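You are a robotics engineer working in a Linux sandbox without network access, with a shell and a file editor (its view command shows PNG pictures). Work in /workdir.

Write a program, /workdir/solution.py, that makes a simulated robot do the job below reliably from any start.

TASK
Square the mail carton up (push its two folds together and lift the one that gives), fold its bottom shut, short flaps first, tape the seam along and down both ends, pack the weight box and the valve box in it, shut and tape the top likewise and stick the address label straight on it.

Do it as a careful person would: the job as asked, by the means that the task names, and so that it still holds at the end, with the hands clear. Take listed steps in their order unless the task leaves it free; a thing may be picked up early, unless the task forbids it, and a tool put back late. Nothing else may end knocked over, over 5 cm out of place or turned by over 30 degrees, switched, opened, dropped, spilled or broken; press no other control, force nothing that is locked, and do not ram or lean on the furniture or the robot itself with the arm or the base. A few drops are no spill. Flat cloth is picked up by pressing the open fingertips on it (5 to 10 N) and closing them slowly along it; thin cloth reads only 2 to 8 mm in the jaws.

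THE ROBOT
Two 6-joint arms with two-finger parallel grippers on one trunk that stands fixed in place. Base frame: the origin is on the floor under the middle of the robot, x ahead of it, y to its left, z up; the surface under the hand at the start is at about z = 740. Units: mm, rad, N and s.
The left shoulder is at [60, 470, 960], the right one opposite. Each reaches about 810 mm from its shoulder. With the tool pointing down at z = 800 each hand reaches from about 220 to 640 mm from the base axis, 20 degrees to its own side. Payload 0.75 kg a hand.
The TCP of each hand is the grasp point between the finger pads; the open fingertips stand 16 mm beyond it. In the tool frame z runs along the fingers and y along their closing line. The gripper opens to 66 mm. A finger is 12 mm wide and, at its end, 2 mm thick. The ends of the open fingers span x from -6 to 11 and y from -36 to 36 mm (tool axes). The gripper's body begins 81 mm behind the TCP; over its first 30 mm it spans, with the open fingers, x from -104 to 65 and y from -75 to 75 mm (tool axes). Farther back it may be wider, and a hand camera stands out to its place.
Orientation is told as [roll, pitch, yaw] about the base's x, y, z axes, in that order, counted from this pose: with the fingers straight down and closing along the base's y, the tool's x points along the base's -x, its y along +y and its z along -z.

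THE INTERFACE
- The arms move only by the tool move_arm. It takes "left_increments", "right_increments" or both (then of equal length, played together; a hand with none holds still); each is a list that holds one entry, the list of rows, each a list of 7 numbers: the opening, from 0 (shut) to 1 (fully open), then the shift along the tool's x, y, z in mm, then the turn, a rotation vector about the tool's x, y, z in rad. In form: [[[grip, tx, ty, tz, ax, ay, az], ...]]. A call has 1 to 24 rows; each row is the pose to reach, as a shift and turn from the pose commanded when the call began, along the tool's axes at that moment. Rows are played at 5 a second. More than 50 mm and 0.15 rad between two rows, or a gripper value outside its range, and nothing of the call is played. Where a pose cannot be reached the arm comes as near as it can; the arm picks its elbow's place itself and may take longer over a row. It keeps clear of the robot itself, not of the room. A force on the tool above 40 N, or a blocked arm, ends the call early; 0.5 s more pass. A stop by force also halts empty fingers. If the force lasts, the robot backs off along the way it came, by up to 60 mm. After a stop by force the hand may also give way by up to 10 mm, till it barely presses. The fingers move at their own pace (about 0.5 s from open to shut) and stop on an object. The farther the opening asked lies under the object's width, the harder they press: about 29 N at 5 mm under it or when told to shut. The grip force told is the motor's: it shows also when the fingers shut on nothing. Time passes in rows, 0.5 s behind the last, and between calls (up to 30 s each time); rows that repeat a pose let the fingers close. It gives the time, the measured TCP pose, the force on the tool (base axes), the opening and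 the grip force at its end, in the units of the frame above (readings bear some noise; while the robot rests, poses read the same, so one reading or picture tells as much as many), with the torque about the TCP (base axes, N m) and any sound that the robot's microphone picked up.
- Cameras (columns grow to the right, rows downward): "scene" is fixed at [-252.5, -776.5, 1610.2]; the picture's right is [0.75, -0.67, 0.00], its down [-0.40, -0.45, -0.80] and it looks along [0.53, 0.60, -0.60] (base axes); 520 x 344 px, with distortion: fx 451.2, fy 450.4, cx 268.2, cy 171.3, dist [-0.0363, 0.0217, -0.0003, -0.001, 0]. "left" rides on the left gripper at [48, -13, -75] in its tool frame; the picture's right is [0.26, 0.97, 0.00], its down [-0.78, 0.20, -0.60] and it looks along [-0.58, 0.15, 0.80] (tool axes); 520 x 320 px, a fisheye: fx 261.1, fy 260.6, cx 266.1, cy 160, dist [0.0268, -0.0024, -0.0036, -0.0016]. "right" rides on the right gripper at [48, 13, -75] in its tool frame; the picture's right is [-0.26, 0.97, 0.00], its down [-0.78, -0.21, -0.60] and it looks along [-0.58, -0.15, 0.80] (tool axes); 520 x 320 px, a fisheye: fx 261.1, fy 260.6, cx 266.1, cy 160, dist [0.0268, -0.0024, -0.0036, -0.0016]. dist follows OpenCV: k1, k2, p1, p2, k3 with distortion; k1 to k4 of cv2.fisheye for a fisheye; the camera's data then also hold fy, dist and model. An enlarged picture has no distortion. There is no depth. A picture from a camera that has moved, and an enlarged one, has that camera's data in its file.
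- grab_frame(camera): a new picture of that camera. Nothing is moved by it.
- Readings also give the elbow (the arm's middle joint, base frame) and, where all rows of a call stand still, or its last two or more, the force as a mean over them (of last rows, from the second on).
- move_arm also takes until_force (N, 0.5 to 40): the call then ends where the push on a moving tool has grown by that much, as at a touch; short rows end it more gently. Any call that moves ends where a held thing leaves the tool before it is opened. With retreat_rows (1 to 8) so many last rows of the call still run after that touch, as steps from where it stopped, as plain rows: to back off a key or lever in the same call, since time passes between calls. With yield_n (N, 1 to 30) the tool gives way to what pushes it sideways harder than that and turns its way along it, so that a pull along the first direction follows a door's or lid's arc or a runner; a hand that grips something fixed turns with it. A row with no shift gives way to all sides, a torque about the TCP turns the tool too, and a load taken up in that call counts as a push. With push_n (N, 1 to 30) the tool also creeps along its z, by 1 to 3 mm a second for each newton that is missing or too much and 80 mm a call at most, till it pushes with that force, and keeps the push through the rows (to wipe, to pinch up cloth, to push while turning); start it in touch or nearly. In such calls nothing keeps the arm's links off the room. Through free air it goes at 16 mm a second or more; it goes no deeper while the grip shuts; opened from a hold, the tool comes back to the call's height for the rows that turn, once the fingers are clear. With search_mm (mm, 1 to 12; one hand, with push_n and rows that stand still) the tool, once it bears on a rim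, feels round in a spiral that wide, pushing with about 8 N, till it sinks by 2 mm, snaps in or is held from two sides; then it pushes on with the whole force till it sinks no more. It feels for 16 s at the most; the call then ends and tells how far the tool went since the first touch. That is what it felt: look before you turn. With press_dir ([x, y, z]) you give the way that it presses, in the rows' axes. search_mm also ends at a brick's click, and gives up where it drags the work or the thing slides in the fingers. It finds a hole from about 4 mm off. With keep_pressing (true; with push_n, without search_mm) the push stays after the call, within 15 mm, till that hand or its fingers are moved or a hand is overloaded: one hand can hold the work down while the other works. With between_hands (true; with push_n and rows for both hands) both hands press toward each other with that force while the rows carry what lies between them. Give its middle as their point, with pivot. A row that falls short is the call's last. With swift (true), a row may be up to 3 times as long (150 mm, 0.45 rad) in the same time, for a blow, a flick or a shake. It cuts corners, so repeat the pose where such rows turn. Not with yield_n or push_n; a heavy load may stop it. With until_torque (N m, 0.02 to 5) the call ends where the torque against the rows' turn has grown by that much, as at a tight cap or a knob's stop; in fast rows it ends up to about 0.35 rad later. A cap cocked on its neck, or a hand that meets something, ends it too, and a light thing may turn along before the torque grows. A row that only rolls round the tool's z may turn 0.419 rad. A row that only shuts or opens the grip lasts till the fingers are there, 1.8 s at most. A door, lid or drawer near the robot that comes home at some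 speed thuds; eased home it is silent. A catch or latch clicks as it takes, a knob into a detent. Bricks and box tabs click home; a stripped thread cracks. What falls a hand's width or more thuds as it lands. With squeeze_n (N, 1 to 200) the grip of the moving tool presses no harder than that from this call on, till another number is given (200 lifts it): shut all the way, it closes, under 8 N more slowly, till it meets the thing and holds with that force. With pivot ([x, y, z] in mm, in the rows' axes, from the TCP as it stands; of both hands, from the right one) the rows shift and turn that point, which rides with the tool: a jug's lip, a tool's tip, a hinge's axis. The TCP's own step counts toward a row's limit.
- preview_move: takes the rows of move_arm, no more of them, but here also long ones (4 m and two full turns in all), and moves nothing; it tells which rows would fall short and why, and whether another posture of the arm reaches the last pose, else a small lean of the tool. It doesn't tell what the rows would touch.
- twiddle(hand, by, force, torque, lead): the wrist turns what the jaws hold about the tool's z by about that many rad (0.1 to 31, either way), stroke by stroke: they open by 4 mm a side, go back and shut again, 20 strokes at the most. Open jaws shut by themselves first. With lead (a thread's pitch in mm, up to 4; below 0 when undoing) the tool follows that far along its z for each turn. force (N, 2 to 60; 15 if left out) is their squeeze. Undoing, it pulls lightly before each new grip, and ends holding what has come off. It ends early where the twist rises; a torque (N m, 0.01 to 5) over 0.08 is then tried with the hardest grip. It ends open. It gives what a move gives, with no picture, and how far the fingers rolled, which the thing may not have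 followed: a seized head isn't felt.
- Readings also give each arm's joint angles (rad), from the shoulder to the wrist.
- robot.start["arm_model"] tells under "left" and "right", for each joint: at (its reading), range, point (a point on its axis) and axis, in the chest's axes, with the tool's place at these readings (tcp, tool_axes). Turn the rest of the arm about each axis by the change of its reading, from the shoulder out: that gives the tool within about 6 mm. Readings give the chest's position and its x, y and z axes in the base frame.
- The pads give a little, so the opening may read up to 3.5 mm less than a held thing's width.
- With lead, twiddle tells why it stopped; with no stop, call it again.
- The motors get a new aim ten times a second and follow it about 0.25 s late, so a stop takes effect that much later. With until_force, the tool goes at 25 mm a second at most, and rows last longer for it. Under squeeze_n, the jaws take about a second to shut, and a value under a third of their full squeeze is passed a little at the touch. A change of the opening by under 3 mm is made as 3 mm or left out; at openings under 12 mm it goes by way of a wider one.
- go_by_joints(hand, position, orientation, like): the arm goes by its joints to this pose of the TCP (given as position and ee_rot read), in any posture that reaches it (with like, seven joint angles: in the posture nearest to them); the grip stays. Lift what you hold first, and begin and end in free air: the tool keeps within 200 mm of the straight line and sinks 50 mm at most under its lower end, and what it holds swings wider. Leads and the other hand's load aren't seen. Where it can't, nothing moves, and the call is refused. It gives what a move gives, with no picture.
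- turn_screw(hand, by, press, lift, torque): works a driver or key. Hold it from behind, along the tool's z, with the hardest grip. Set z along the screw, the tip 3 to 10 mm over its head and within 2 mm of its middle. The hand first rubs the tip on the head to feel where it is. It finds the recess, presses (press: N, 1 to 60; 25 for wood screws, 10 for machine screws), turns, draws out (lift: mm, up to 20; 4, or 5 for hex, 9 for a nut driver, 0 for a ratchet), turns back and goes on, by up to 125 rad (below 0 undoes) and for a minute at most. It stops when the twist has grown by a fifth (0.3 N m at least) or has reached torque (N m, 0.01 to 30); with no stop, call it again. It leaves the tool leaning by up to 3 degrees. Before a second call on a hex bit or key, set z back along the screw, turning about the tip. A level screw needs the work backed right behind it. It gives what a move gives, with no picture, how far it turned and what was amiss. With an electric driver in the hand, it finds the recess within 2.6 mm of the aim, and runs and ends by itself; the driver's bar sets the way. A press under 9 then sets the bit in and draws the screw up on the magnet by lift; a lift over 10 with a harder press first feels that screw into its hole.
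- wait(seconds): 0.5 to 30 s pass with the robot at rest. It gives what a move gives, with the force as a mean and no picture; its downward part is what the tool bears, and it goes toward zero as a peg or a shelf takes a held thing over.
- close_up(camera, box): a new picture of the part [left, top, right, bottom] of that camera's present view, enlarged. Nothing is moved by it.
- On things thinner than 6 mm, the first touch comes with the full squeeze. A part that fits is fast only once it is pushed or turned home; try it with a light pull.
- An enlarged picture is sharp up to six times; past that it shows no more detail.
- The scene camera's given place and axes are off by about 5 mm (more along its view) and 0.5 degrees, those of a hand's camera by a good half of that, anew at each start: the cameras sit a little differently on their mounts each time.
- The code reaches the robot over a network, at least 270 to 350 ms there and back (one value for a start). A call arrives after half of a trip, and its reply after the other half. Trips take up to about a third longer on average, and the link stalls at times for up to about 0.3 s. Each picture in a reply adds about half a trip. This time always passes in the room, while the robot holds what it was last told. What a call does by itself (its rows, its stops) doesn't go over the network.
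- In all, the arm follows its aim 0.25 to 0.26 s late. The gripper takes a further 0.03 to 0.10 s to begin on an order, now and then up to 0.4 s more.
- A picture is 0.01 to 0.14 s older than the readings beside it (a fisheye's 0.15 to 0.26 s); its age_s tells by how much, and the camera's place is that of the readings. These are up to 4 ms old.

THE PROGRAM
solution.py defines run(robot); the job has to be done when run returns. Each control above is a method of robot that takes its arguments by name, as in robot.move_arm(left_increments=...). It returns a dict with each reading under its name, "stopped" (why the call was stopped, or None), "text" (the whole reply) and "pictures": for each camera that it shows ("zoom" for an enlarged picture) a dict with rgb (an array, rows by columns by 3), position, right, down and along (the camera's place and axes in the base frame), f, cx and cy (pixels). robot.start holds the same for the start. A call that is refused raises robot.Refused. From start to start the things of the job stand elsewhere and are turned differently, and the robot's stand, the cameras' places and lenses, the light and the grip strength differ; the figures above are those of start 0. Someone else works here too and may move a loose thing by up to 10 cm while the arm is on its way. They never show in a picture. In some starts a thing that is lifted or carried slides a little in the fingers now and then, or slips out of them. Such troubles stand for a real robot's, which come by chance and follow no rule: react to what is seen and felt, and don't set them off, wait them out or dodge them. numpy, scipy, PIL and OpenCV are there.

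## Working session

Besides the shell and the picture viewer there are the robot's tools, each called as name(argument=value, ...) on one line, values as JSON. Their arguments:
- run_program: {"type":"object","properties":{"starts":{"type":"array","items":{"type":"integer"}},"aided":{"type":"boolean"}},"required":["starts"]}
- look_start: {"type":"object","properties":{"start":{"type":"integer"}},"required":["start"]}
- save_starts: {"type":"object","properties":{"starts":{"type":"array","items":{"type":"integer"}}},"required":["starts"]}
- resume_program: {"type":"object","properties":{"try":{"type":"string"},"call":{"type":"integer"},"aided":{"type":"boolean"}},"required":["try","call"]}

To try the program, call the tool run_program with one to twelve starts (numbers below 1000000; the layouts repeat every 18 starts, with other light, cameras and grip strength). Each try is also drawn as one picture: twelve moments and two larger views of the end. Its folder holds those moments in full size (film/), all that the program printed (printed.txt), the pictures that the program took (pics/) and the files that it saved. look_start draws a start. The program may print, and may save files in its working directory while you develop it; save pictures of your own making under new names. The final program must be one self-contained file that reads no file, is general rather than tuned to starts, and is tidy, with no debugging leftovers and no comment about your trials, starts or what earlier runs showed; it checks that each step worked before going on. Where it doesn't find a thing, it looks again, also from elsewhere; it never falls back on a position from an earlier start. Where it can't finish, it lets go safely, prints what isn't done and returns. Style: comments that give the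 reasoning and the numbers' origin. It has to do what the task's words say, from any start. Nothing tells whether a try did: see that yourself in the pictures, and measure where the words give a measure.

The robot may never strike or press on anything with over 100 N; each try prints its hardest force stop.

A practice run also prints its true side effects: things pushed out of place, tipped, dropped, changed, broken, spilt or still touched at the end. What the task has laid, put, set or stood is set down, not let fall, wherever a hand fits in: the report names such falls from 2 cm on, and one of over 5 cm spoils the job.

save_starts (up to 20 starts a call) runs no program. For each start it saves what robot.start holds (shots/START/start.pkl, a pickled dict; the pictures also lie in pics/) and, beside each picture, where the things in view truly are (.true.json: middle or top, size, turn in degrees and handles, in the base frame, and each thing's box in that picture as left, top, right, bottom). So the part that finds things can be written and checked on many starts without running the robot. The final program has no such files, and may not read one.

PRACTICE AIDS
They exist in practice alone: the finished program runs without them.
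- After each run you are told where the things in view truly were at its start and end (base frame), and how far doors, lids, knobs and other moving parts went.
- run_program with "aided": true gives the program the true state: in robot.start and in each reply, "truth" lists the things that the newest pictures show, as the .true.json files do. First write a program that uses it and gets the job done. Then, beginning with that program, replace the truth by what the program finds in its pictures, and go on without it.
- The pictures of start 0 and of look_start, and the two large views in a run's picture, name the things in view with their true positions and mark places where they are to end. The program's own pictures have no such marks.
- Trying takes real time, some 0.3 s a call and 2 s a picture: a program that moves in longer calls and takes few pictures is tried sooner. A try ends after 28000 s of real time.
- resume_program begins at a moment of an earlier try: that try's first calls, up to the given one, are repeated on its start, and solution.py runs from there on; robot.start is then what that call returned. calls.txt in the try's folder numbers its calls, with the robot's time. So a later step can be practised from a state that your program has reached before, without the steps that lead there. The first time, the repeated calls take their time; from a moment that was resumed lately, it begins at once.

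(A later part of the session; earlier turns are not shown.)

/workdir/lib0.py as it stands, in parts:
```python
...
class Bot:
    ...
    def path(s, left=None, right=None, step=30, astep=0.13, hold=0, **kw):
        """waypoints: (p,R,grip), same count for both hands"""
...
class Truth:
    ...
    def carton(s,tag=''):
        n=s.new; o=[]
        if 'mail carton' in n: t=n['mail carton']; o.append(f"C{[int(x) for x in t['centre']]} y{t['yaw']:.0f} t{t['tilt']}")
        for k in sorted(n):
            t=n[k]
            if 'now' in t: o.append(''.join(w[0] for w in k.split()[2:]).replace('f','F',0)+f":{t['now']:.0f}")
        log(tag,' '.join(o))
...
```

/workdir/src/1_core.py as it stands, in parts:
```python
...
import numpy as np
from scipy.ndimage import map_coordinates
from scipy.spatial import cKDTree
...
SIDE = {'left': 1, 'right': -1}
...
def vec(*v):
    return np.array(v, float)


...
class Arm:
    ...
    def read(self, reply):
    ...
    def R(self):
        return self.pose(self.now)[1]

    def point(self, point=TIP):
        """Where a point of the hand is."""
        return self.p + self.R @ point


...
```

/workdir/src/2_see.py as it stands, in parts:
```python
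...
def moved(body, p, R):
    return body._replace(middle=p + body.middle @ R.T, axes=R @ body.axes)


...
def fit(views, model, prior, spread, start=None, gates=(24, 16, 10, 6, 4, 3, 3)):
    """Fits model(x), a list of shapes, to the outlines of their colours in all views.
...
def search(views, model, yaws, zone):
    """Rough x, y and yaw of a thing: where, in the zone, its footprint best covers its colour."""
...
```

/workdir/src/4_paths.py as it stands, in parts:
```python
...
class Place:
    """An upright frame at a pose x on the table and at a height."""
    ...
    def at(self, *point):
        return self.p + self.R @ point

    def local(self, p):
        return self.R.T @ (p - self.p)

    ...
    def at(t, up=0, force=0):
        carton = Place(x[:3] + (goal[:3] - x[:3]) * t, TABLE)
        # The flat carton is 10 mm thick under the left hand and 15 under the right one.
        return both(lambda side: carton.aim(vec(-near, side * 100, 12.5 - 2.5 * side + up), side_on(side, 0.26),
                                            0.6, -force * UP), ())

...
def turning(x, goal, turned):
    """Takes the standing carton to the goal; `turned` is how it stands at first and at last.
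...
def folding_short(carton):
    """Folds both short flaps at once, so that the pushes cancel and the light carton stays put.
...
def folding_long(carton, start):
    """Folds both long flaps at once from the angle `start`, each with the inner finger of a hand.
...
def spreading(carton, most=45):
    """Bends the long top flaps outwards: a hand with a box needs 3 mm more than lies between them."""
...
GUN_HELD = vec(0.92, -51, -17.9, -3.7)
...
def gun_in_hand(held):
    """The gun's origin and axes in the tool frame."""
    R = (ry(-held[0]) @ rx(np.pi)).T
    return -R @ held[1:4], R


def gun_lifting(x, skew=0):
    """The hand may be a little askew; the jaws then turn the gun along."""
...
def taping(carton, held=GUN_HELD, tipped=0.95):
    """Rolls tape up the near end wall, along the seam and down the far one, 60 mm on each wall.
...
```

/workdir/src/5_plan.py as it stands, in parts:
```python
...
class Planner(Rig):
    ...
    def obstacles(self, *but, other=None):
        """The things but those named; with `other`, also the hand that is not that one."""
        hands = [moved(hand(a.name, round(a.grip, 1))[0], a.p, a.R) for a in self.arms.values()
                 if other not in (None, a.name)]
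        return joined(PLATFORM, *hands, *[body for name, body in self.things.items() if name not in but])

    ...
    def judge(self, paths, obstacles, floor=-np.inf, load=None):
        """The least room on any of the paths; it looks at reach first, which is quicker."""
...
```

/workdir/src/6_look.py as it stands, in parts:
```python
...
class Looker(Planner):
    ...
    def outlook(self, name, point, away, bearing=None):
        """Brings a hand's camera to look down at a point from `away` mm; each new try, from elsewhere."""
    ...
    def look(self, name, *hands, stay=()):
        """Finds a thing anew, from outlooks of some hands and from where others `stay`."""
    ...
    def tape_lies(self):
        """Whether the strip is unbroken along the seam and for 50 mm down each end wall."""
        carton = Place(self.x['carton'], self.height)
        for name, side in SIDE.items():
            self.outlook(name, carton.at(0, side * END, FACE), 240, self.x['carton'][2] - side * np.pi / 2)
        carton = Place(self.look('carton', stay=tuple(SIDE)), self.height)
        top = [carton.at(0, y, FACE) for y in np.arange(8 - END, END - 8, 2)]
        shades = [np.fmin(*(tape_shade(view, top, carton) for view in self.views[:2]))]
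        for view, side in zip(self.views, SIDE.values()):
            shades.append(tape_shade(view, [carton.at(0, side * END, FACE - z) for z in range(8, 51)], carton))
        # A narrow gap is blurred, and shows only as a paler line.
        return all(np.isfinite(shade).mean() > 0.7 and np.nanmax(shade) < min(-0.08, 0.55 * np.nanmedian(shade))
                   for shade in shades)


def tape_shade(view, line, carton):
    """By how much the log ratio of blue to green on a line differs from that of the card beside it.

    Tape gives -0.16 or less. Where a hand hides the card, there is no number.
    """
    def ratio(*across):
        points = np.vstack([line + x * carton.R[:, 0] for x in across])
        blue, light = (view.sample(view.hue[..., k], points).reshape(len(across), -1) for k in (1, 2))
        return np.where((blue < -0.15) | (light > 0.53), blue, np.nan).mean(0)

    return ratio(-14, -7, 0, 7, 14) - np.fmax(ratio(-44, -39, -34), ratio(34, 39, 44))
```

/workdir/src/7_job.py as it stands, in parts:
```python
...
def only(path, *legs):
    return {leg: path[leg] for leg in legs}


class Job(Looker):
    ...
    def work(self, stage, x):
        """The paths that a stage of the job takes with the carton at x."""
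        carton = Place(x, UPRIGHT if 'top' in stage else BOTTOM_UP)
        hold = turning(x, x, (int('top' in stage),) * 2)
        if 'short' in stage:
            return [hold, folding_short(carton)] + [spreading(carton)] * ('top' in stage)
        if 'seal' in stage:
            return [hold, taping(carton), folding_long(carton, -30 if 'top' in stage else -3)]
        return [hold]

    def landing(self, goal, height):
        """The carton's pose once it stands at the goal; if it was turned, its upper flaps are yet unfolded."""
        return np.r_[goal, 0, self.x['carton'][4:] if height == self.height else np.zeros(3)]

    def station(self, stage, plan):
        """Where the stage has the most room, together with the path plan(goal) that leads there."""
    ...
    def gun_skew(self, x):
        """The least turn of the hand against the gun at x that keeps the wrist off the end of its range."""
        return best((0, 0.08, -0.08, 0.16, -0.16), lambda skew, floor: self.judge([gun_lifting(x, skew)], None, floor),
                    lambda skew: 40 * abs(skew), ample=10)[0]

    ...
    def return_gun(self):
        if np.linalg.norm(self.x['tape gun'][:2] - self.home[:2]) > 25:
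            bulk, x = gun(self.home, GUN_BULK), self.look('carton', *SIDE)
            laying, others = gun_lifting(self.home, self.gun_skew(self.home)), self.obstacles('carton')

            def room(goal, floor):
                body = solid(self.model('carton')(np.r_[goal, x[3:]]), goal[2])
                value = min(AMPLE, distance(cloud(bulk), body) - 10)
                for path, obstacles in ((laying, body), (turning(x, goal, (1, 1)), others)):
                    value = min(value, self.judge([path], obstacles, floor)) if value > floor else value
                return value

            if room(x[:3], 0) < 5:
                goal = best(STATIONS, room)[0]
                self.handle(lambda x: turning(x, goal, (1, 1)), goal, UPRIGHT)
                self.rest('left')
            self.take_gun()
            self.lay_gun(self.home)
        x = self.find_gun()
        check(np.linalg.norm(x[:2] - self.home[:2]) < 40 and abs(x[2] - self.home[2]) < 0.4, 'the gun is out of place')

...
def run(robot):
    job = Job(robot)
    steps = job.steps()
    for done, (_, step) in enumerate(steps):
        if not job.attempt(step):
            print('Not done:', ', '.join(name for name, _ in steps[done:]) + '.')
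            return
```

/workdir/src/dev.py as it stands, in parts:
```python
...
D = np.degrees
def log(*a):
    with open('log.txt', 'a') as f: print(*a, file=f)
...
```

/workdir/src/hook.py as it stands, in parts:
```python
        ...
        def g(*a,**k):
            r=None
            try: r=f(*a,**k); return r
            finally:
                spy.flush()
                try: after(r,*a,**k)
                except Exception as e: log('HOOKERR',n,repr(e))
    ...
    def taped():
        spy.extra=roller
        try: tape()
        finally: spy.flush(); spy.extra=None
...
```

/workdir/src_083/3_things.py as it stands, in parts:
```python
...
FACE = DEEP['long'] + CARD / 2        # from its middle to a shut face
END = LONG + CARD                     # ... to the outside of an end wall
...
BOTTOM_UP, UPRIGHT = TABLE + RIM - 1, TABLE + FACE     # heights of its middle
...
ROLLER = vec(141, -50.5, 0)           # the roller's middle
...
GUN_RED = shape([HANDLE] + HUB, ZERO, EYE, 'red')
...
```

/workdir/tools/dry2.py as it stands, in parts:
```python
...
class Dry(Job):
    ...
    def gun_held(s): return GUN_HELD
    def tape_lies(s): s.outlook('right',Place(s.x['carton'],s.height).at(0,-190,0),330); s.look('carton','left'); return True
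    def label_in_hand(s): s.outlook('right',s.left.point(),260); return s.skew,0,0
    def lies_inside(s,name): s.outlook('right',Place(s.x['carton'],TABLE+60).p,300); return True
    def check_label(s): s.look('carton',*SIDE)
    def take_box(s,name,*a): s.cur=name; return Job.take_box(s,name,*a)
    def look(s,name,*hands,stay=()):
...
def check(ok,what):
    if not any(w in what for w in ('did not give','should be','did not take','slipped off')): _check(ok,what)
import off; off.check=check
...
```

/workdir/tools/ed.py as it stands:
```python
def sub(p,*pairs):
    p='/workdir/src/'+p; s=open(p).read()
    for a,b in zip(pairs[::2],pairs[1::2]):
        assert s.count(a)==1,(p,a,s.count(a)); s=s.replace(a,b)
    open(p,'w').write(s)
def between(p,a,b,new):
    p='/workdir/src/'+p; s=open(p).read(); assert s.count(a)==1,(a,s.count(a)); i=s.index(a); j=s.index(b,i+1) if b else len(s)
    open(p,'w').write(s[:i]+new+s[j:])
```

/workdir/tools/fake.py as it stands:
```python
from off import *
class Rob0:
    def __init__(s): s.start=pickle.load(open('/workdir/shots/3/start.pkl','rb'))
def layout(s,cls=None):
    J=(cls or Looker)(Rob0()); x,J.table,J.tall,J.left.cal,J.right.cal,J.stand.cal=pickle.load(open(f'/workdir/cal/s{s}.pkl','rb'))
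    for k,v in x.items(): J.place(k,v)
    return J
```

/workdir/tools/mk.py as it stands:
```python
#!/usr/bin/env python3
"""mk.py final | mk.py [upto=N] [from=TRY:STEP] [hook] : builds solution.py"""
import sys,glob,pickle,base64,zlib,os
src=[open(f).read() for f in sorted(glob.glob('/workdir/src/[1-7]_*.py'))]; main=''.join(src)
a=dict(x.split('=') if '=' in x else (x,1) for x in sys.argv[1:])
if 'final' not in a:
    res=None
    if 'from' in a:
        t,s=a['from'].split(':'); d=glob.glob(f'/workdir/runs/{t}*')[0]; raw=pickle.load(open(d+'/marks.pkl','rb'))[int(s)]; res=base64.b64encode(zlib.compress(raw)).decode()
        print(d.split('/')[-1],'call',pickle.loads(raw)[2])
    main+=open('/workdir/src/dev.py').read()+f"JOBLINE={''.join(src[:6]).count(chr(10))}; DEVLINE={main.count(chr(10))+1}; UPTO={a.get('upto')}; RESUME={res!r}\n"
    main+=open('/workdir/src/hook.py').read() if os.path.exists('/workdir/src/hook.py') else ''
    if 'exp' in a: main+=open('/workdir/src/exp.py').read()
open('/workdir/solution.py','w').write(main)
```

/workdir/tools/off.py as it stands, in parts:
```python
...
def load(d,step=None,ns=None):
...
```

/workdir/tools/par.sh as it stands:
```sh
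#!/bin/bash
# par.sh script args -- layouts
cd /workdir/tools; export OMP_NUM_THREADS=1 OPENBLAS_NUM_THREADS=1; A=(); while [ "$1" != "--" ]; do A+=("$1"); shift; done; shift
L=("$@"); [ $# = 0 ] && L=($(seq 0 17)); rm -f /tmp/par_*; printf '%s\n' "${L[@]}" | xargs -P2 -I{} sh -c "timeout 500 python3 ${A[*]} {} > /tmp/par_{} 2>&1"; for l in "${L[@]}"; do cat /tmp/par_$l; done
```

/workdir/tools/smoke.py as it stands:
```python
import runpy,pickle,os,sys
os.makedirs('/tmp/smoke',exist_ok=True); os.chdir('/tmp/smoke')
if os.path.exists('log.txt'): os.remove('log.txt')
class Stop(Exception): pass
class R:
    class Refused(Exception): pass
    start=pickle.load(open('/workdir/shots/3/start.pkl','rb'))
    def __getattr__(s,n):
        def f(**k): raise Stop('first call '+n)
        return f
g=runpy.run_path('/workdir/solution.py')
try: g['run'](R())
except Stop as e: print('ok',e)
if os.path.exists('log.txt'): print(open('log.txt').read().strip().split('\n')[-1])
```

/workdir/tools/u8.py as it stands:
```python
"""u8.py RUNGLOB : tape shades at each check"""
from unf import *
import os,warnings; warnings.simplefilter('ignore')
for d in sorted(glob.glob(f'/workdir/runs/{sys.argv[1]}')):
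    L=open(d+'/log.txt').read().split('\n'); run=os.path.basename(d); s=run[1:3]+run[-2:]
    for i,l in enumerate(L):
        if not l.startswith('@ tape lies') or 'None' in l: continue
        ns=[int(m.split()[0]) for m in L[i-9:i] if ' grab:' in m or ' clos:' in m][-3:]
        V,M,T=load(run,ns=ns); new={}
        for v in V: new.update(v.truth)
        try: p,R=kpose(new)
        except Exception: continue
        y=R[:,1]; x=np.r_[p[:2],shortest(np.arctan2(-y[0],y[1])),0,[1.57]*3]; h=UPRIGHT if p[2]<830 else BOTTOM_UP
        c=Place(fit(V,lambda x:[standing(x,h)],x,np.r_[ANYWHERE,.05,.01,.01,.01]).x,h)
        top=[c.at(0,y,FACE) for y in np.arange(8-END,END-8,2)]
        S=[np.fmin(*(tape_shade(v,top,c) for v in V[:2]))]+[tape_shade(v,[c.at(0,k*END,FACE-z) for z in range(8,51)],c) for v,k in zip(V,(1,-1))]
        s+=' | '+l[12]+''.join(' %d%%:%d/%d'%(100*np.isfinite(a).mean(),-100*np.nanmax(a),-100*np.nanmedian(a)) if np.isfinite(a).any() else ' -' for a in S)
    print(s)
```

```bash
cd /workdir && python3 - <<'EOF'
import sys; sys.path.insert(0,'tools')
from ed import *
sub('6_look.py',"""        # A narrow gap is blurred, and shows only as a paler line.
        return all(np.isfinite(shade).mean() > 0.7 and np.nanmax(shade) < min(-0.08, 0.55 * np.nanmedian(shade))
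                   for shade in shades)
""","""        return all(map(unbroken, shades))
""","""ratio(34, 39, 44))

""","""ratio(34, 39, 44))


def unbroken(shade):
    \"\"\"Whether a line is mostly in view and taped. A narrow gap is blurred, and shows only as a paler spot.\"\"\"
    seen = shade[np.isfinite(shade)]
    return len(seen) > 0.6 * len(shade) and (seen < np.minimum(-0.08, 0.55 * median_filter(seen, 15))).all()

""")
sub('1_core.py',"import map_coordinates","import map_coordinates, median_filter")
s=open('tools/dry2.py').read()
s=s.replace("def tape_lies(s): s.outlook('right',Place(s.x['carton'],s.height).at(0,-190,0),330); s.look('carton','left'); return True",
"""def tape_lies(s):
        c=Place(s.x['carton'],s.height)
        for h,k in SIDE.items():
            s.outlook(h,c.at(0,k*END,FACE),240,s.x['carton'][2]-k*np.pi/2); s.note.append('eye%s'%c.local(s.arms[h].point(s.first[h].origin)).astype(int))
        return True""")
open('tools/dry2.py','w').write(s)
s=open('tools/u8.py').read().replace("' %d%%:%d/%d'%(","' %s%d%%:%d/%d'%('-+'[bool(unbroken(a))],")
open('tools/u8.py','w').write(s)
EOF
cd tools; python3 u8.py '086_start*'; cat > u9.py <<'EOF'
"""gun_held offline"""
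from off import *
import os,re
for d in sorted(glob.glob(f'/workdir/runs/{sys.argv[1]}')):
    L=open(d+'/log.txt').read().split('\n'); run=os.path.basename(d); s=run[1:3]+run[-2:]
    for i,l in enumerate(L):
        if not l.startswith('@ held') or 'true c' not in l: continue
        V,M,T=load(run,ns=[int(m.split()[0]) for m in L[i-3:i]]); a=M['right']
        def model(x):
            o,ax=gun_in_hand(x); return [moved(GUN_RED,a.point(o),a.R@ax)]
        c,h=[np.array(g.split(),float) for g in re.search(r'true c \[([^\]]*)\] h \[([^\]]*)\]',l).groups()]
        G=Rotation.align_vectors([c-h,vec(0,-1,0)],[vec(93,17.6,0),vec(0,1,0)],[100,1])[0].as_matrix(); t=np.arctan2((c-h)[2],(c-h)[0])
        s+=' |'
        for pr,sp in ((vec(0.87,-52.8,-17.9,-9.8),vec(.15,12,1,6)),(GUN_HELD,vec(.03,8,1,3))):
            f=fit(V,model,pr,sp); o,ax=gun_in_hand(f.x); e=G.T@(o+ax@ROLLER-c-G@ROLLER); s+=' %.1f(%d,%d)n%d'%(D(f.x[0]-t),e[0],e[2],f.points)
    print(s)
EOF
python3 u9.py '086_start*'; cd ..; bash tools/par.sh dry2.py 17 -- 0 1 2 3 4 5 6 7 8 9 10 11 12 13 14 15 16 17 2>&1 | grep -o "^L *[0-9]*\|[a-z]:[a-z]*=[-0-9]*@[a-z_]*\|Trouble.*\|Error.*\|eye[^]]*\]\|[BU]>[^ ]*" | tr '\n' ' ' | sed 's/L /\nL/g' | tr -s ' '
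```

```text
8640 | T +100%:43/64 +100%:26/30 +100%:33/38 | F -98%:0/1 -100%:0/2 - | T +100%:41/66 -100%:7/29 -100%:2/16
8644 | T +100%:41/61 +100%:39/43 +95%:14/42 | T +100%:33/63 +69%:20/26 +100%:38/43
8647 | T +100%:32/51 +100%:36/38 +100%:21/28 | T +100%:58/64 +100%:43/44 +100%:13/38
8650 | T +100%:29/45 +100%:27/31 -93%:15/32 | T -100%:15/50 +90%:17/22 +100%:21/26
8653 | T +100%:33/49 +100%:32/35 -83%:6/11 | T -100%:33/58 +100%:28/30 -90%:2/12
8654
8655 | T +100%:24/55 +100%:30/32 -76%:-14/8 | T +100%:52/59 +100%:29/31 +100%:10/30
8656 | T +100%:30/47 +100%:35/37 -86%:0/10 | T +100%:40/57 +100%:29/30 -100%:3/16
8657 | T +100%:20/32 +100%:26/28 +100%:18/24
8640 | 1.0(1,-4)n165 0.9(1,-4)n164 | 0.9(0,-3)n142 0.8(0,-3)n140 | 0.8(1,-3)n161 0.7(1,-3)n161
8644 | 0.2(0,3)n205 0.1(0,3)n204 | -0.1(0,3)n168 -0.1(0,3)n169
8647 | 9.2(0,-20)n116 -0.7(0,7)n139 | -0.4(1,6)n140 -0.4(1,5)n140 | 0.1(1,3)n135 0.1(1,3)n135
8650 | -1.5(-1,1)n154 -1.2(-1,0)n153 | -0.6(1,-2)n147 -0.5(1,-2)n148
8653 | -1.0(1,2)n243 -0.9(1,2)n246 | -0.5(1,1)n223 -0.5(1,1)n222
8654
8655 | 0.0(1,1)n186 -0.0(1,1)n187 | -0.2(1,2)n192 -0.1(1,2)n191
8656 | 0.6(1,-3)n209 0.5(1,-3)n205 | 0.8(2,-5)n174 0.8(2,-5)n177
8657 | -0.6(0,2)n208 -0.5(0,2)n206 | 0.2(1,0)n182 0.2(1,0)n182

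L0 B>420,-172,22 B>400,-214,28 
L1 B>430,-165,22 B>410,-207,28 
L2 B>430,-158,22 r:slack=5@close_in B>400,-214,28 
L3 B>430,-165,22 r:slack=4@close_in B>410,-207,28 
L4 B>400,-179,25 B>410,-207,28 
L5 B>400,-186,25 B>410,-207,28 
L6 B>370,-193,19 B>410,-207,28 
L7 B>400,-186,25 r:slack=2@handle B>400,-207,28 
L8 B>400,-179,25 B>400,-214,28 
L9 l:slack=4@close_in l:plat=-2@lay_out B>370,-207,16 B>400,-207,28 
L10 B>400,-179,25 B>400,-214,28 
L11 B>400,-186,25 B>400,-214,28 
L12 B>400,-179,25 B>410,-207,28 
L13 l:label=4@take_box l:plat=-4@take_box B>400,-186,25 B>410,-207,28 
L14 B>400,-186,25 B>410,-207,28 
L15 B>400,-186,25 B>410,-214,28 
L16 B>400,-186,25 B>400,-214,28 
L17 B>450,-151,16 B>410,-207,28 
```

```bash
cd /workdir && python3 - <<'EOF'
import sys; sys.path.insert(0,'tools')
from ed import *
sub('6_look.py',"""        top = [carton.at(0, y, FACE) for y in np.arange(8 - END, END - 8, 2)]
        shades = [np.fmin(*(tape_shade(view, top, carton) for view in self.views[:2]))]
        for view, side in zip(self.views, SIDE.values()):
            shades.append(tape_shade(view, [carton.at(0, side * END, FACE - z) for z in range(8, 51)], carton))
        return all(map(unbroken, shades))
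""","""        seam = [carton.at(0, y, FACE) for y in np.arange(8 - END, END - 8)]
        walls = [tape_shade(view, [carton.at(0, side * END, FACE - z) for z in range(8, 53)], carton)
                 for view, side in zip(self.views, SIDE.values())]
        # On a wall, the other strip may leave but 4 mm of a gap to be seen.
        return (unbroken(np.fmin(*(tape_shade(view, seam, carton) for view in self.views[:2])), 8)
                and all(unbroken(shade, 2) for shade in walls))
""")
between('6_look.py',"def unbroken(shade):",None,'''def unbroken(shade, gap):
    """Whether a line is mostly in view and has no pale stretch of `gap` mm."""
    seen = shade[np.isfinite(shade)]
    if len(seen) < 0.6 * len(shade):
        return False
    pale = seen > np.minimum(-0.08, 0.6 * median_filter(seen, 15))
    return np.convolve(pale, np.ones(gap)).max() < gap

''')
s=open('tools/u8.py').read().replace("unbroken(a)","unbroken(a,8 if len(a)>99 else 2)").replace("END-8,2)","END-8)").replace("range(8,51)","range(8,53)")
open('tools/u8.py','w').write(s)
EOF
cd tools;  python3 u8.py '086_start[45][03]'; python3 dry2.py 17 0 2>&1 | tail -5 | cut -c1-400
```

```text
8640 | T +100%:42/64 +100%:26/30 +100%:33/38 | F -98%:-2/1 -100%:0/2 - | T +100%:41/66 -100%:7/29 -100%:2/16
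8650 | T +100%:29/46 +100%:27/31 +93%:12/31 | T +100%:15/50 +91%:17/22 +100%:21/26
8653 | T +100%:33/49 +100%:32/35 -84%:5/10 | T +100%:33/58 +100%:28/30 -91%:2/11
L 0 cpu 17 robot 453 s  |4: B>420,-172,22 |6: B>400,-214,28 gun[-100 -40] TROUBLE the roller has caught on the edge @['seal', 'tape']
```

```bash
cd /workdir && sed -i "s/'slipped off'))/'slipped off','has caught'))/" tools/dry2.py && cat > tools/dd.sh <<'EOF'
cd /workdir; bash tools/par.sh dry2.py 17 -- ${@:-0 1 2 3 4 5 6 7 8 9 10 11 12 13 14 15 16 17} > /tmp/dry.txt 2>&1
grep -o "^L *[0-9]*\|[a-z]:[a-zT ]*=[-0-9]*@[a-z_]*\|TROUBLE.*\|Error.*\|eye[^]]*\]\|gun\[[^]]*\]\|U>[^ ]*" /tmp/dry.txt | tr '\n' ' ' | sed 's/L /\nL/g' | tr -s ' '
EOF
bash tools/dd.sh
```

```text
L0 gun[-100 -40] gun[-20 -60] eye[-36 289 222] eye[-36 -261 245] U>400,-193,25 U>420,-200,28 gun[0 0] eye[-36 289 222] eye[-36 -261 245] 
L1 gun[0 0] eye[-36 289 222] eye[-36 -261 245] r:slack=4@tape U>400,-200,25 gun[0 0] eye[-36 261 245] eye[-36 -261 245] 
L2 r:slack=5@close_in gun[0 0] eye[-36 289 222] eye[-36 -261 245] U>400,-193,25 U>420,-200,28 gun[0 0] eye[-36 289 222] eye[-36 -261 245] 
L3 r:slack=4@close_in gun[0 0] eye[-36 289 222] eye[-36 -261 245] r:slack=6@tape U>400,-200,25 gun[0 0] eye[-36 261 245] eye[-36 -261 245] 
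L4 gun[-20 -19] gun[ 0 -79] eye[-36 289 222] eye[-36 -261 245] U>400,-193,25 U>420,-193,28 gun[0 0] eye[-36 261 245] eye[-36 -261 245] r:slack=6@tape 
L5 gun[ 0 -20] eye[-36 289 222] eye[-36 -261 245] r:slack=4@tape U>400,-200,25 gun[0 0] eye[-36 261 245] eye[-36 -261 245] 
L6 gun[0 0] eye[-36 289 222] eye[-36 -261 245] U>400,-193,25 U>420,-200,28 gun[0 0] eye[-36 289 222] eye[-36 -261 245] 
L7 r:slack=2@handle gun[ 0 -20] eye[-36 289 222] eye[-36 -261 245] r:slack=4@tape U>400,-200,25 gun[0 0] eye[-36 261 245] eye[-36 -261 245] 
L8 gun[0 0] eye[-36 289 222] eye[-36 -261 245] r:slack=5@tape U>400,-193,25 U>420,-200,28 gun[0 0] eye[-36 289 222] eye[-36 -261 245] 
L9 l:slack=4@close_in l:plat=-2@lay_out gun[0 0] eye[-36 289 222] eye[-36 -261 245] U>370,-214,19 U>420,-200,28 gun[0 0] eye[-36 289 222] eye[-36 -261 245] 
L10 gun[0 0] eye[-36 289 222] eye[-36 -261 245] U>400,-193,25 U>420,-200,28 gun[0 0] eye[-36 289 222] eye[-36 -261 245] 
L11 gun[0 0] eye[-36 289 222] eye[-36 -261 245] U>400,-200,25 gun[0 0] eye[-36 261 245] eye[-36 -261 245] 
L12 gun[-20 -40] eye[-36 289 222] eye[-36 -261 245] r:slack=5@tape U>400,-193,25 U>420,-193,28 gun[0 0] eye[-36 261 245] eye[-36 -261 245] r:slack=6@tape 
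L13 l:label=4@take_box l:plat=-4@take_box gun[20 -80] gun[ 20 -100] eye[-36 289 222] eye[-36 -261 245] r:slack=6@tape U>400,-200,25 gun[ 20 -140] gun[40 -40] eye[-36 261 245] eye[-36 -261 245] U>370,-207,16 gun[ 20 -200] gun[0 0] 
L14 gun[60 -40] gun[-60 -159] eye[-36 289 222] eye[-36 -261 245] r:slack=5@tape U>400,-200,25 gun[0 20] eye[-36 261 245] eye[-36 -261 245] 
L15 gun[ 0 -139] gun[ 0 -79] eye[-36 289 222] eye[-36 -261 245] U>400,-200,25 gun[ 0 -20] eye[-36 261 245] eye[-36 -261 245] 
L16 gun[20 -20] eye[-36 289 222] eye[-36 -261 245] r:slack=5@tape U>400,-200,25 U>420,-200,28 gun[40 20] eye[-36 289 222] eye[-36 -261 245] gun[0 0] 
L17 gun[-20 -40] eye[-36 289 222] eye[-36 -261 245] U>400,-193,25 U>420,-200,28 gun[0 0] eye[-36 289 222] eye[-36 -261 245] 
```

```bash
cd /workdir/tools && sed -n 1,12p ../src/7_job.py; sed -n '/    def stand_up/,/    def find_gun/p' ../src/7_job.py; cat > u5.py <<'EOF'
from fake import *
J=layout(8)
ob=J.obstacles('carton','tape gun','weight box','valve box')
for x in ((400,-193,25),(400,-200,25),(400,-207,25),(410,-200,25),(410,-200,28),(420,-200,28)):
    x=vec(*x)*(1,1,np.pi/180); c=Place(x,UPRIGHT); p=taping(c)
    print((x*(1,1,57.3)).astype(int),'short',[int(J.judge([q],ob)) for q in J.work('top short',x)],'seal',[int(J.judge([q],ob)) for q in J.work('top seal',x)],{k:int(v) for k in p if (v:=J.judge([only(p,k)],ob))<11})
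EOF
python3 u5.py
```

```text
# ---------------------------------------------------------------------------- the job

# Only along a narrow band does the left arm reach the flaps and the right one the far end wall.
BAND = vec(405, -205, np.radians(27))
STATIONS = [vec(x, y, np.radians(yaw)) for x, y, yaw in product(range(370, 451, 10), range(-235, -140, 7),
                                                                range(16, 35, 3))]
LABEL_PLACES = (-42, 42)      # the middles of the two flaps, across the carton
TRIES = 5         # of each step
SQUEEZE = 14      # N on a box, which is light card


    def stand_up(self):
        x = self.look('carton', *SIDE) if self.tries else self.x['carton']
        goal = self.station('bottom short', partial(standing_up, x))[0]
        self.handle(lambda x: standing_up(x, goal), goal, BOTTOM_UP)

    def turn_over(self):
        x = self.look('carton', *SIDE)
        goal = self.station('top short', lambda goal: turning(x, goal, (0, 1)))[0]
        self.handle(lambda x: turning(x, goal, (0, 1)), goal, UPRIGHT)

    # ------------------------------------------------------------------------ the flaps

    def fold(self, path, what):
        self.approach(path)
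        self.glance('carton', *SIDE)
        self.follow(path, 'near')
        self.settle(*SIDE)
        self.mark(*SIDE)
        self.follow(path, 'fold', step=7)
        self.arrived(14, f'the {what} flaps did not fold')
        self.trail = {}

    def fold_short(self, end):
        path = folding_short(self.bring(end + ' short'))
        self.fold(path, 'short')
        self.wait(12)             # after this long they spring back no less
        self.follow(path, 'back', 'off', step=12)
        self.place('carton', np.r_[self.x['carton'][:4], 1.6, self.x['carton'][5:]])

    def spread(self):
        path = spreading(self.bring('top short'), 45 + 5 * self.tries)
        self.fold(path, 'long')
        self.wait(4)
        self.follow(path, 'off', step=12)
        self.place('carton', np.r_[self.x['carton'][:5], -0.45, -0.45])
        check(self.look('carton', *SIDE)[5:].max() < -0.25, 'the long flaps did not stay open')

    # ------------------------------------------------------------------------ the tape

    def find_gun(self):Traceback (most recent call last):
  File "/workdir/tools/u5.py", line 6, in <module>
    print((x*(1,1,57.3)).astype(int),'short',[int(J.judge([q],ob)) for q in J.work('top short',x)],'seal',[int(J.judge([q],ob)) for q in J.work('top seal',x)],{k:int(v) for k in p if (v:=J.judge([only(p,k)],ob))<11})
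                                                                            ^^^^^^
AttributeError: 'Looker' object has no attribute 'work'
```

```bash
cd /workdir/tools && sed -i 's/layout(8)/layout(8,Job)/' u5.py && python3 u5.py; sed -n '/    def clearance/,/    def travel/p' ../src/5_plan.py
```

```text
[ 400 -193   25] short [20, 20, 20] seal [20, 2, 20] {'over': 2, 'press': 8}
[ 400 -200   25] short [20, 17, 20] seal [20, 9, 20] {'over': 9}
[ 400 -207   25] short [20, 11, 20] seal [20, 16, 20] {}
[ 410 -200   25] short [20, 12, 20] seal [20, 8, 20] {'over': 8}
[ 410 -200   28] short [13, 13, 20] seal [13, 20, 20] {}
[ 420 -200   28] short [20, 8, 20] seal [20, 19, 20] {}
    def clearance(self, points, obstacles):
        height = points[:, 2] - TABLE       # the easel is 265 mm tall and leans back by half its height
        easel = np.maximum(on_plan(self.tall, points - np.outer(height, (0.5, 0, 0))), height - 265).min()
        return min(easel, distance(points, obstacles))

    def rehearse(self, name, aims, obstacles=None, load=None, floor=-np.inf):
        """The least room that a hand has along its aims, and the joints it should begin with."""
        arm, poses = self.arms[name], list(sampled(aims))

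        def reach(q, floor):
            room = slack(q)
            for pose in poses[1:]:
                if room <= max(floor, -99):
                    break
                before, q = q, arm.joints(pose, q)
                room = min(room, slack(q) if q is not None and np.abs(q - before).max() < 1.5 else -99)
            return min(room, AMPLE)

        first = arm.joints(poses[0])
        if first is None:
            return -99, None
        flipped = arm.joints(poses[0], first * (1, 1, 1, 1, -1, 1) - np.pi * np.sign(first) * (0, 0, 0, 1, 0, 1))
        first, room = best((first, flipped), lambda q, top: reach(q, max(top, floor)))
        for pose in poses if obstacles else ():
            if room <= floor:
                break
            points = hand(name, round(pose.grip, 1))[1]
            if load is not None and pose.grip == 0:
                points = np.vstack([points, load])
            room = min(room, self.clearance(pose.p + points @ pose.R.T, obstacles))
        return room, first

    def judge(self, paths, obstacles, floor=-np.inf, load=None):
        """The least room on any of the paths; it looks at reach first, which is quicker."""
        room = AMPLE
        for against, path, name in product((None, obstacles), paths, SIDE):
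            aims = aims_of(path, name)
            if aims and room > floor:
                room = min(room, self.rehearse(name, aims, against, load, floor)[0])
        return room

    def travel(self, name, goal, grip=None):
```

```bash
cd /workdir && python3 - <<'EOF'
import sys; sys.path.insert(0,'tools')
from ed import *
between('7_job.py',"        hold = turning(x, x,","    def landing(","""        paths = [turning(x, x, (int('top' in stage),) * 2)]
        if 'short' in stage:
            paths += [folding_short(carton)] + [spreading(carton)] * ('top' in stage)
        if 'seal' in stage:
            paths += [taping(carton), folding_long(carton, -30 if 'top' in stage else -3)]
        return paths

""")
sub('7_job.py',"""        goal = self.station('top short', lambda goal: turning(x, goal, (0, 1)))[0]
""","""        goal, room = self.station('top short and seal', lambda goal: turning(x, goal, (0, 1)))
        if room < 10:
            goal = self.station('top short', lambda goal: turning(x, goal, (0, 1)))[0]
""")
EOF
bash tools/dd.sh | sed 's/eye[^]]*\] //g'; grep -o "^L *[0-9]* cpu [0-9]*\|\(9\|10\): [wv][^|]*" /tmp/dry.txt | tr '\n' ' ' | sed 's/L /\nL/g; s/g0,0.15,0,0 b0//g' | tr -s ' '; python3 tools/mk.py && python3 tools/smoke.py | tail -2
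```

```text
L0 gun[-100 -40] gun[-20 -60] U>420,-193,28 gun[0 0] 
L1 gun[0 0] r:slack=4@tape U>420,-193,28 gun[0 0] r:slack=5@tape 
L2 r:slack=5@close_in gun[0 0] U>410,-193,28 gun[0 0] 
L3 r:slack=4@close_in gun[0 0] r:slack=6@tape U>420,-193,28 gun[0 0] r:slack=6@tape 
L4 gun[-20 -19] gun[ 0 -79] U>400,-200,25 gun[0 0] 
L5 gun[ 0 -20] r:slack=4@tape U>400,-207,25 gun[0 0] 
L6 gun[0 0] U>420,-193,28 gun[0 0] 
L7 r:slack=2@handle gun[ 0 -20] r:slack=4@tape U>420,-193,28 gun[0 0] 
L8 gun[0 0] r:slack=5@tape U>420,-193,28 gun[0 0] 
L9 l:slack=4@close_in l:plat=-2@lay_out gun[0 0] U>380,-214,22 gun[0 0] 
L10 gun[0 0] U>410,-193,28 gun[0 0] 
L11 gun[0 0] U>420,-193,28 gun[0 0] 
L12 gun[-20 -40] r:slack=5@tape U>420,-186,28 gun[0 0] r:slack=5@tape 
L13 l:label=4@take_box l:plat=-4@take_box gun[20 -80] gun[ 20 -100] r:slack=6@tape U>400,-207,25 gun[ 20 -160] gun[20 -60] U>370,-186,31 gun[ 20 -160] gun[0 0] l:plat=-12@handle 
L14 gun[60 -40] gun[-60 -159] r:slack=5@tape U>410,-200,28 gun[0 20] 
L15 gun[ 0 -139] gun[ 0 -79] U>400,-207,25 gun[ 0 -20] 
L16 gun[20 -20] r:slack=5@tape U>420,-193,28 gun[40 20] gun[0 0] 
L17 gun[-20 -40] U>420,-193,28 gun[0 0] 
L0 cpu 35 9: w[285 0 0] u10 r12 10: v[285 0 0] u10 r12 
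L1 cpu 40 9: w[285 0 0] u10 r12 10: v[285 0 0] u10 r12 
L2 cpu 47 9: w[285 0 0] u10 r12 10: v[285 0 0] u10 r12 
L3 cpu 42 9: w[285 0 0] u10 r12 10: v[285 0 0] u10 r12 
L4 cpu 33 9: w[360 30 0] u10 r12 10: v[345 15 0] u10 r12 
L5 cpu 33 9: w[285 0 57] u10 r12 10: v[285 0 57] u10 r12 
L6 cpu 55 9: w[285 0 0] u10 r12 10: v[285 0 0] u10 r12 
L7 cpu 33 9: w[285 0 0] u10 r12 10: v[285 0 0] u10 r12 
L8 cpu 73 9: w[315 0 0] u10 r12 10: v[300 15 57] u10 r12 
L9 cpu 73 9: w[285 0 0] u55 r12 10: v[285 0 0] u10 r12 
L10 cpu 65 9: w[285 0 0] u10 r12 10: v[285 0 0] u10 r12 
L11 cpu 31 9: w[285 0 0] u10 r12 10: v[285 0 0] u10 r12 
L12 cpu 36 9: w[315 15 0] u10 r12 10: v[315 15 0] u10 r12 
L13 cpu 119 9: w[285 30 0] g0,0.15,0,0 b50 u55 r12 10: v[285 0 0] u10 r12 
L14 cpu 34 9: w[285 0 0] u10 r12 10: v[285 0 0] u10 r12 
L15 cpu 33 9: w[300 15 57] u10 r12 10: v[300 0 57] u10 r12 
L16 cpu 29 9: w[345 30 57] u10 r12 10: v[345 15 0] u10 r12 
L17 cpu 78 9: w[285 0 0] u10 r12 10: v[285 0 0] u10 r12 Trouble: first call move_arm.
===== END
```

```bash
cd /workdir && python3 - <<'EOF'
import sys; sys.path.insert(0,'tools')
from ed import *
sub('7_job.py',"""            laying, others = gun_lifting(self.home, self.gun_skew(self.home)), self.obstacles('carton')
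""","""            laying, others = gun_lifting(self.home, self.gun_skew(self.home)), self.obstacles('carton', 'tape gun')
""")
EOF
bash tools/dd.sh 13 15 16 4 | sed 's/eye[^]]*\] //g'; python3 tools/mk.py && python3 tools/smoke.py | tail -2
```

```text
L13 l:label=4@take_box l:plat=-4@take_box gun[20 -80] gun[ 20 -100] r:slack=6@tape U>400,-207,25 gun[ 20 -160] gun[20 -60] U>370,-179,16 gun[ 20 -180] gun[0 0] 
L15 gun[ 0 -139] gun[ 0 -79] U>400,-207,25 gun[ 0 -20] 
L16 gun[20 -20] r:slack=5@tape U>420,-193,28 gun[40 20] gun[0 0] 
L4 gun[-20 -19] gun[ 0 -79] U>400,-200,25 gun[0 0] Trouble: first call move_arm.
===== END
```

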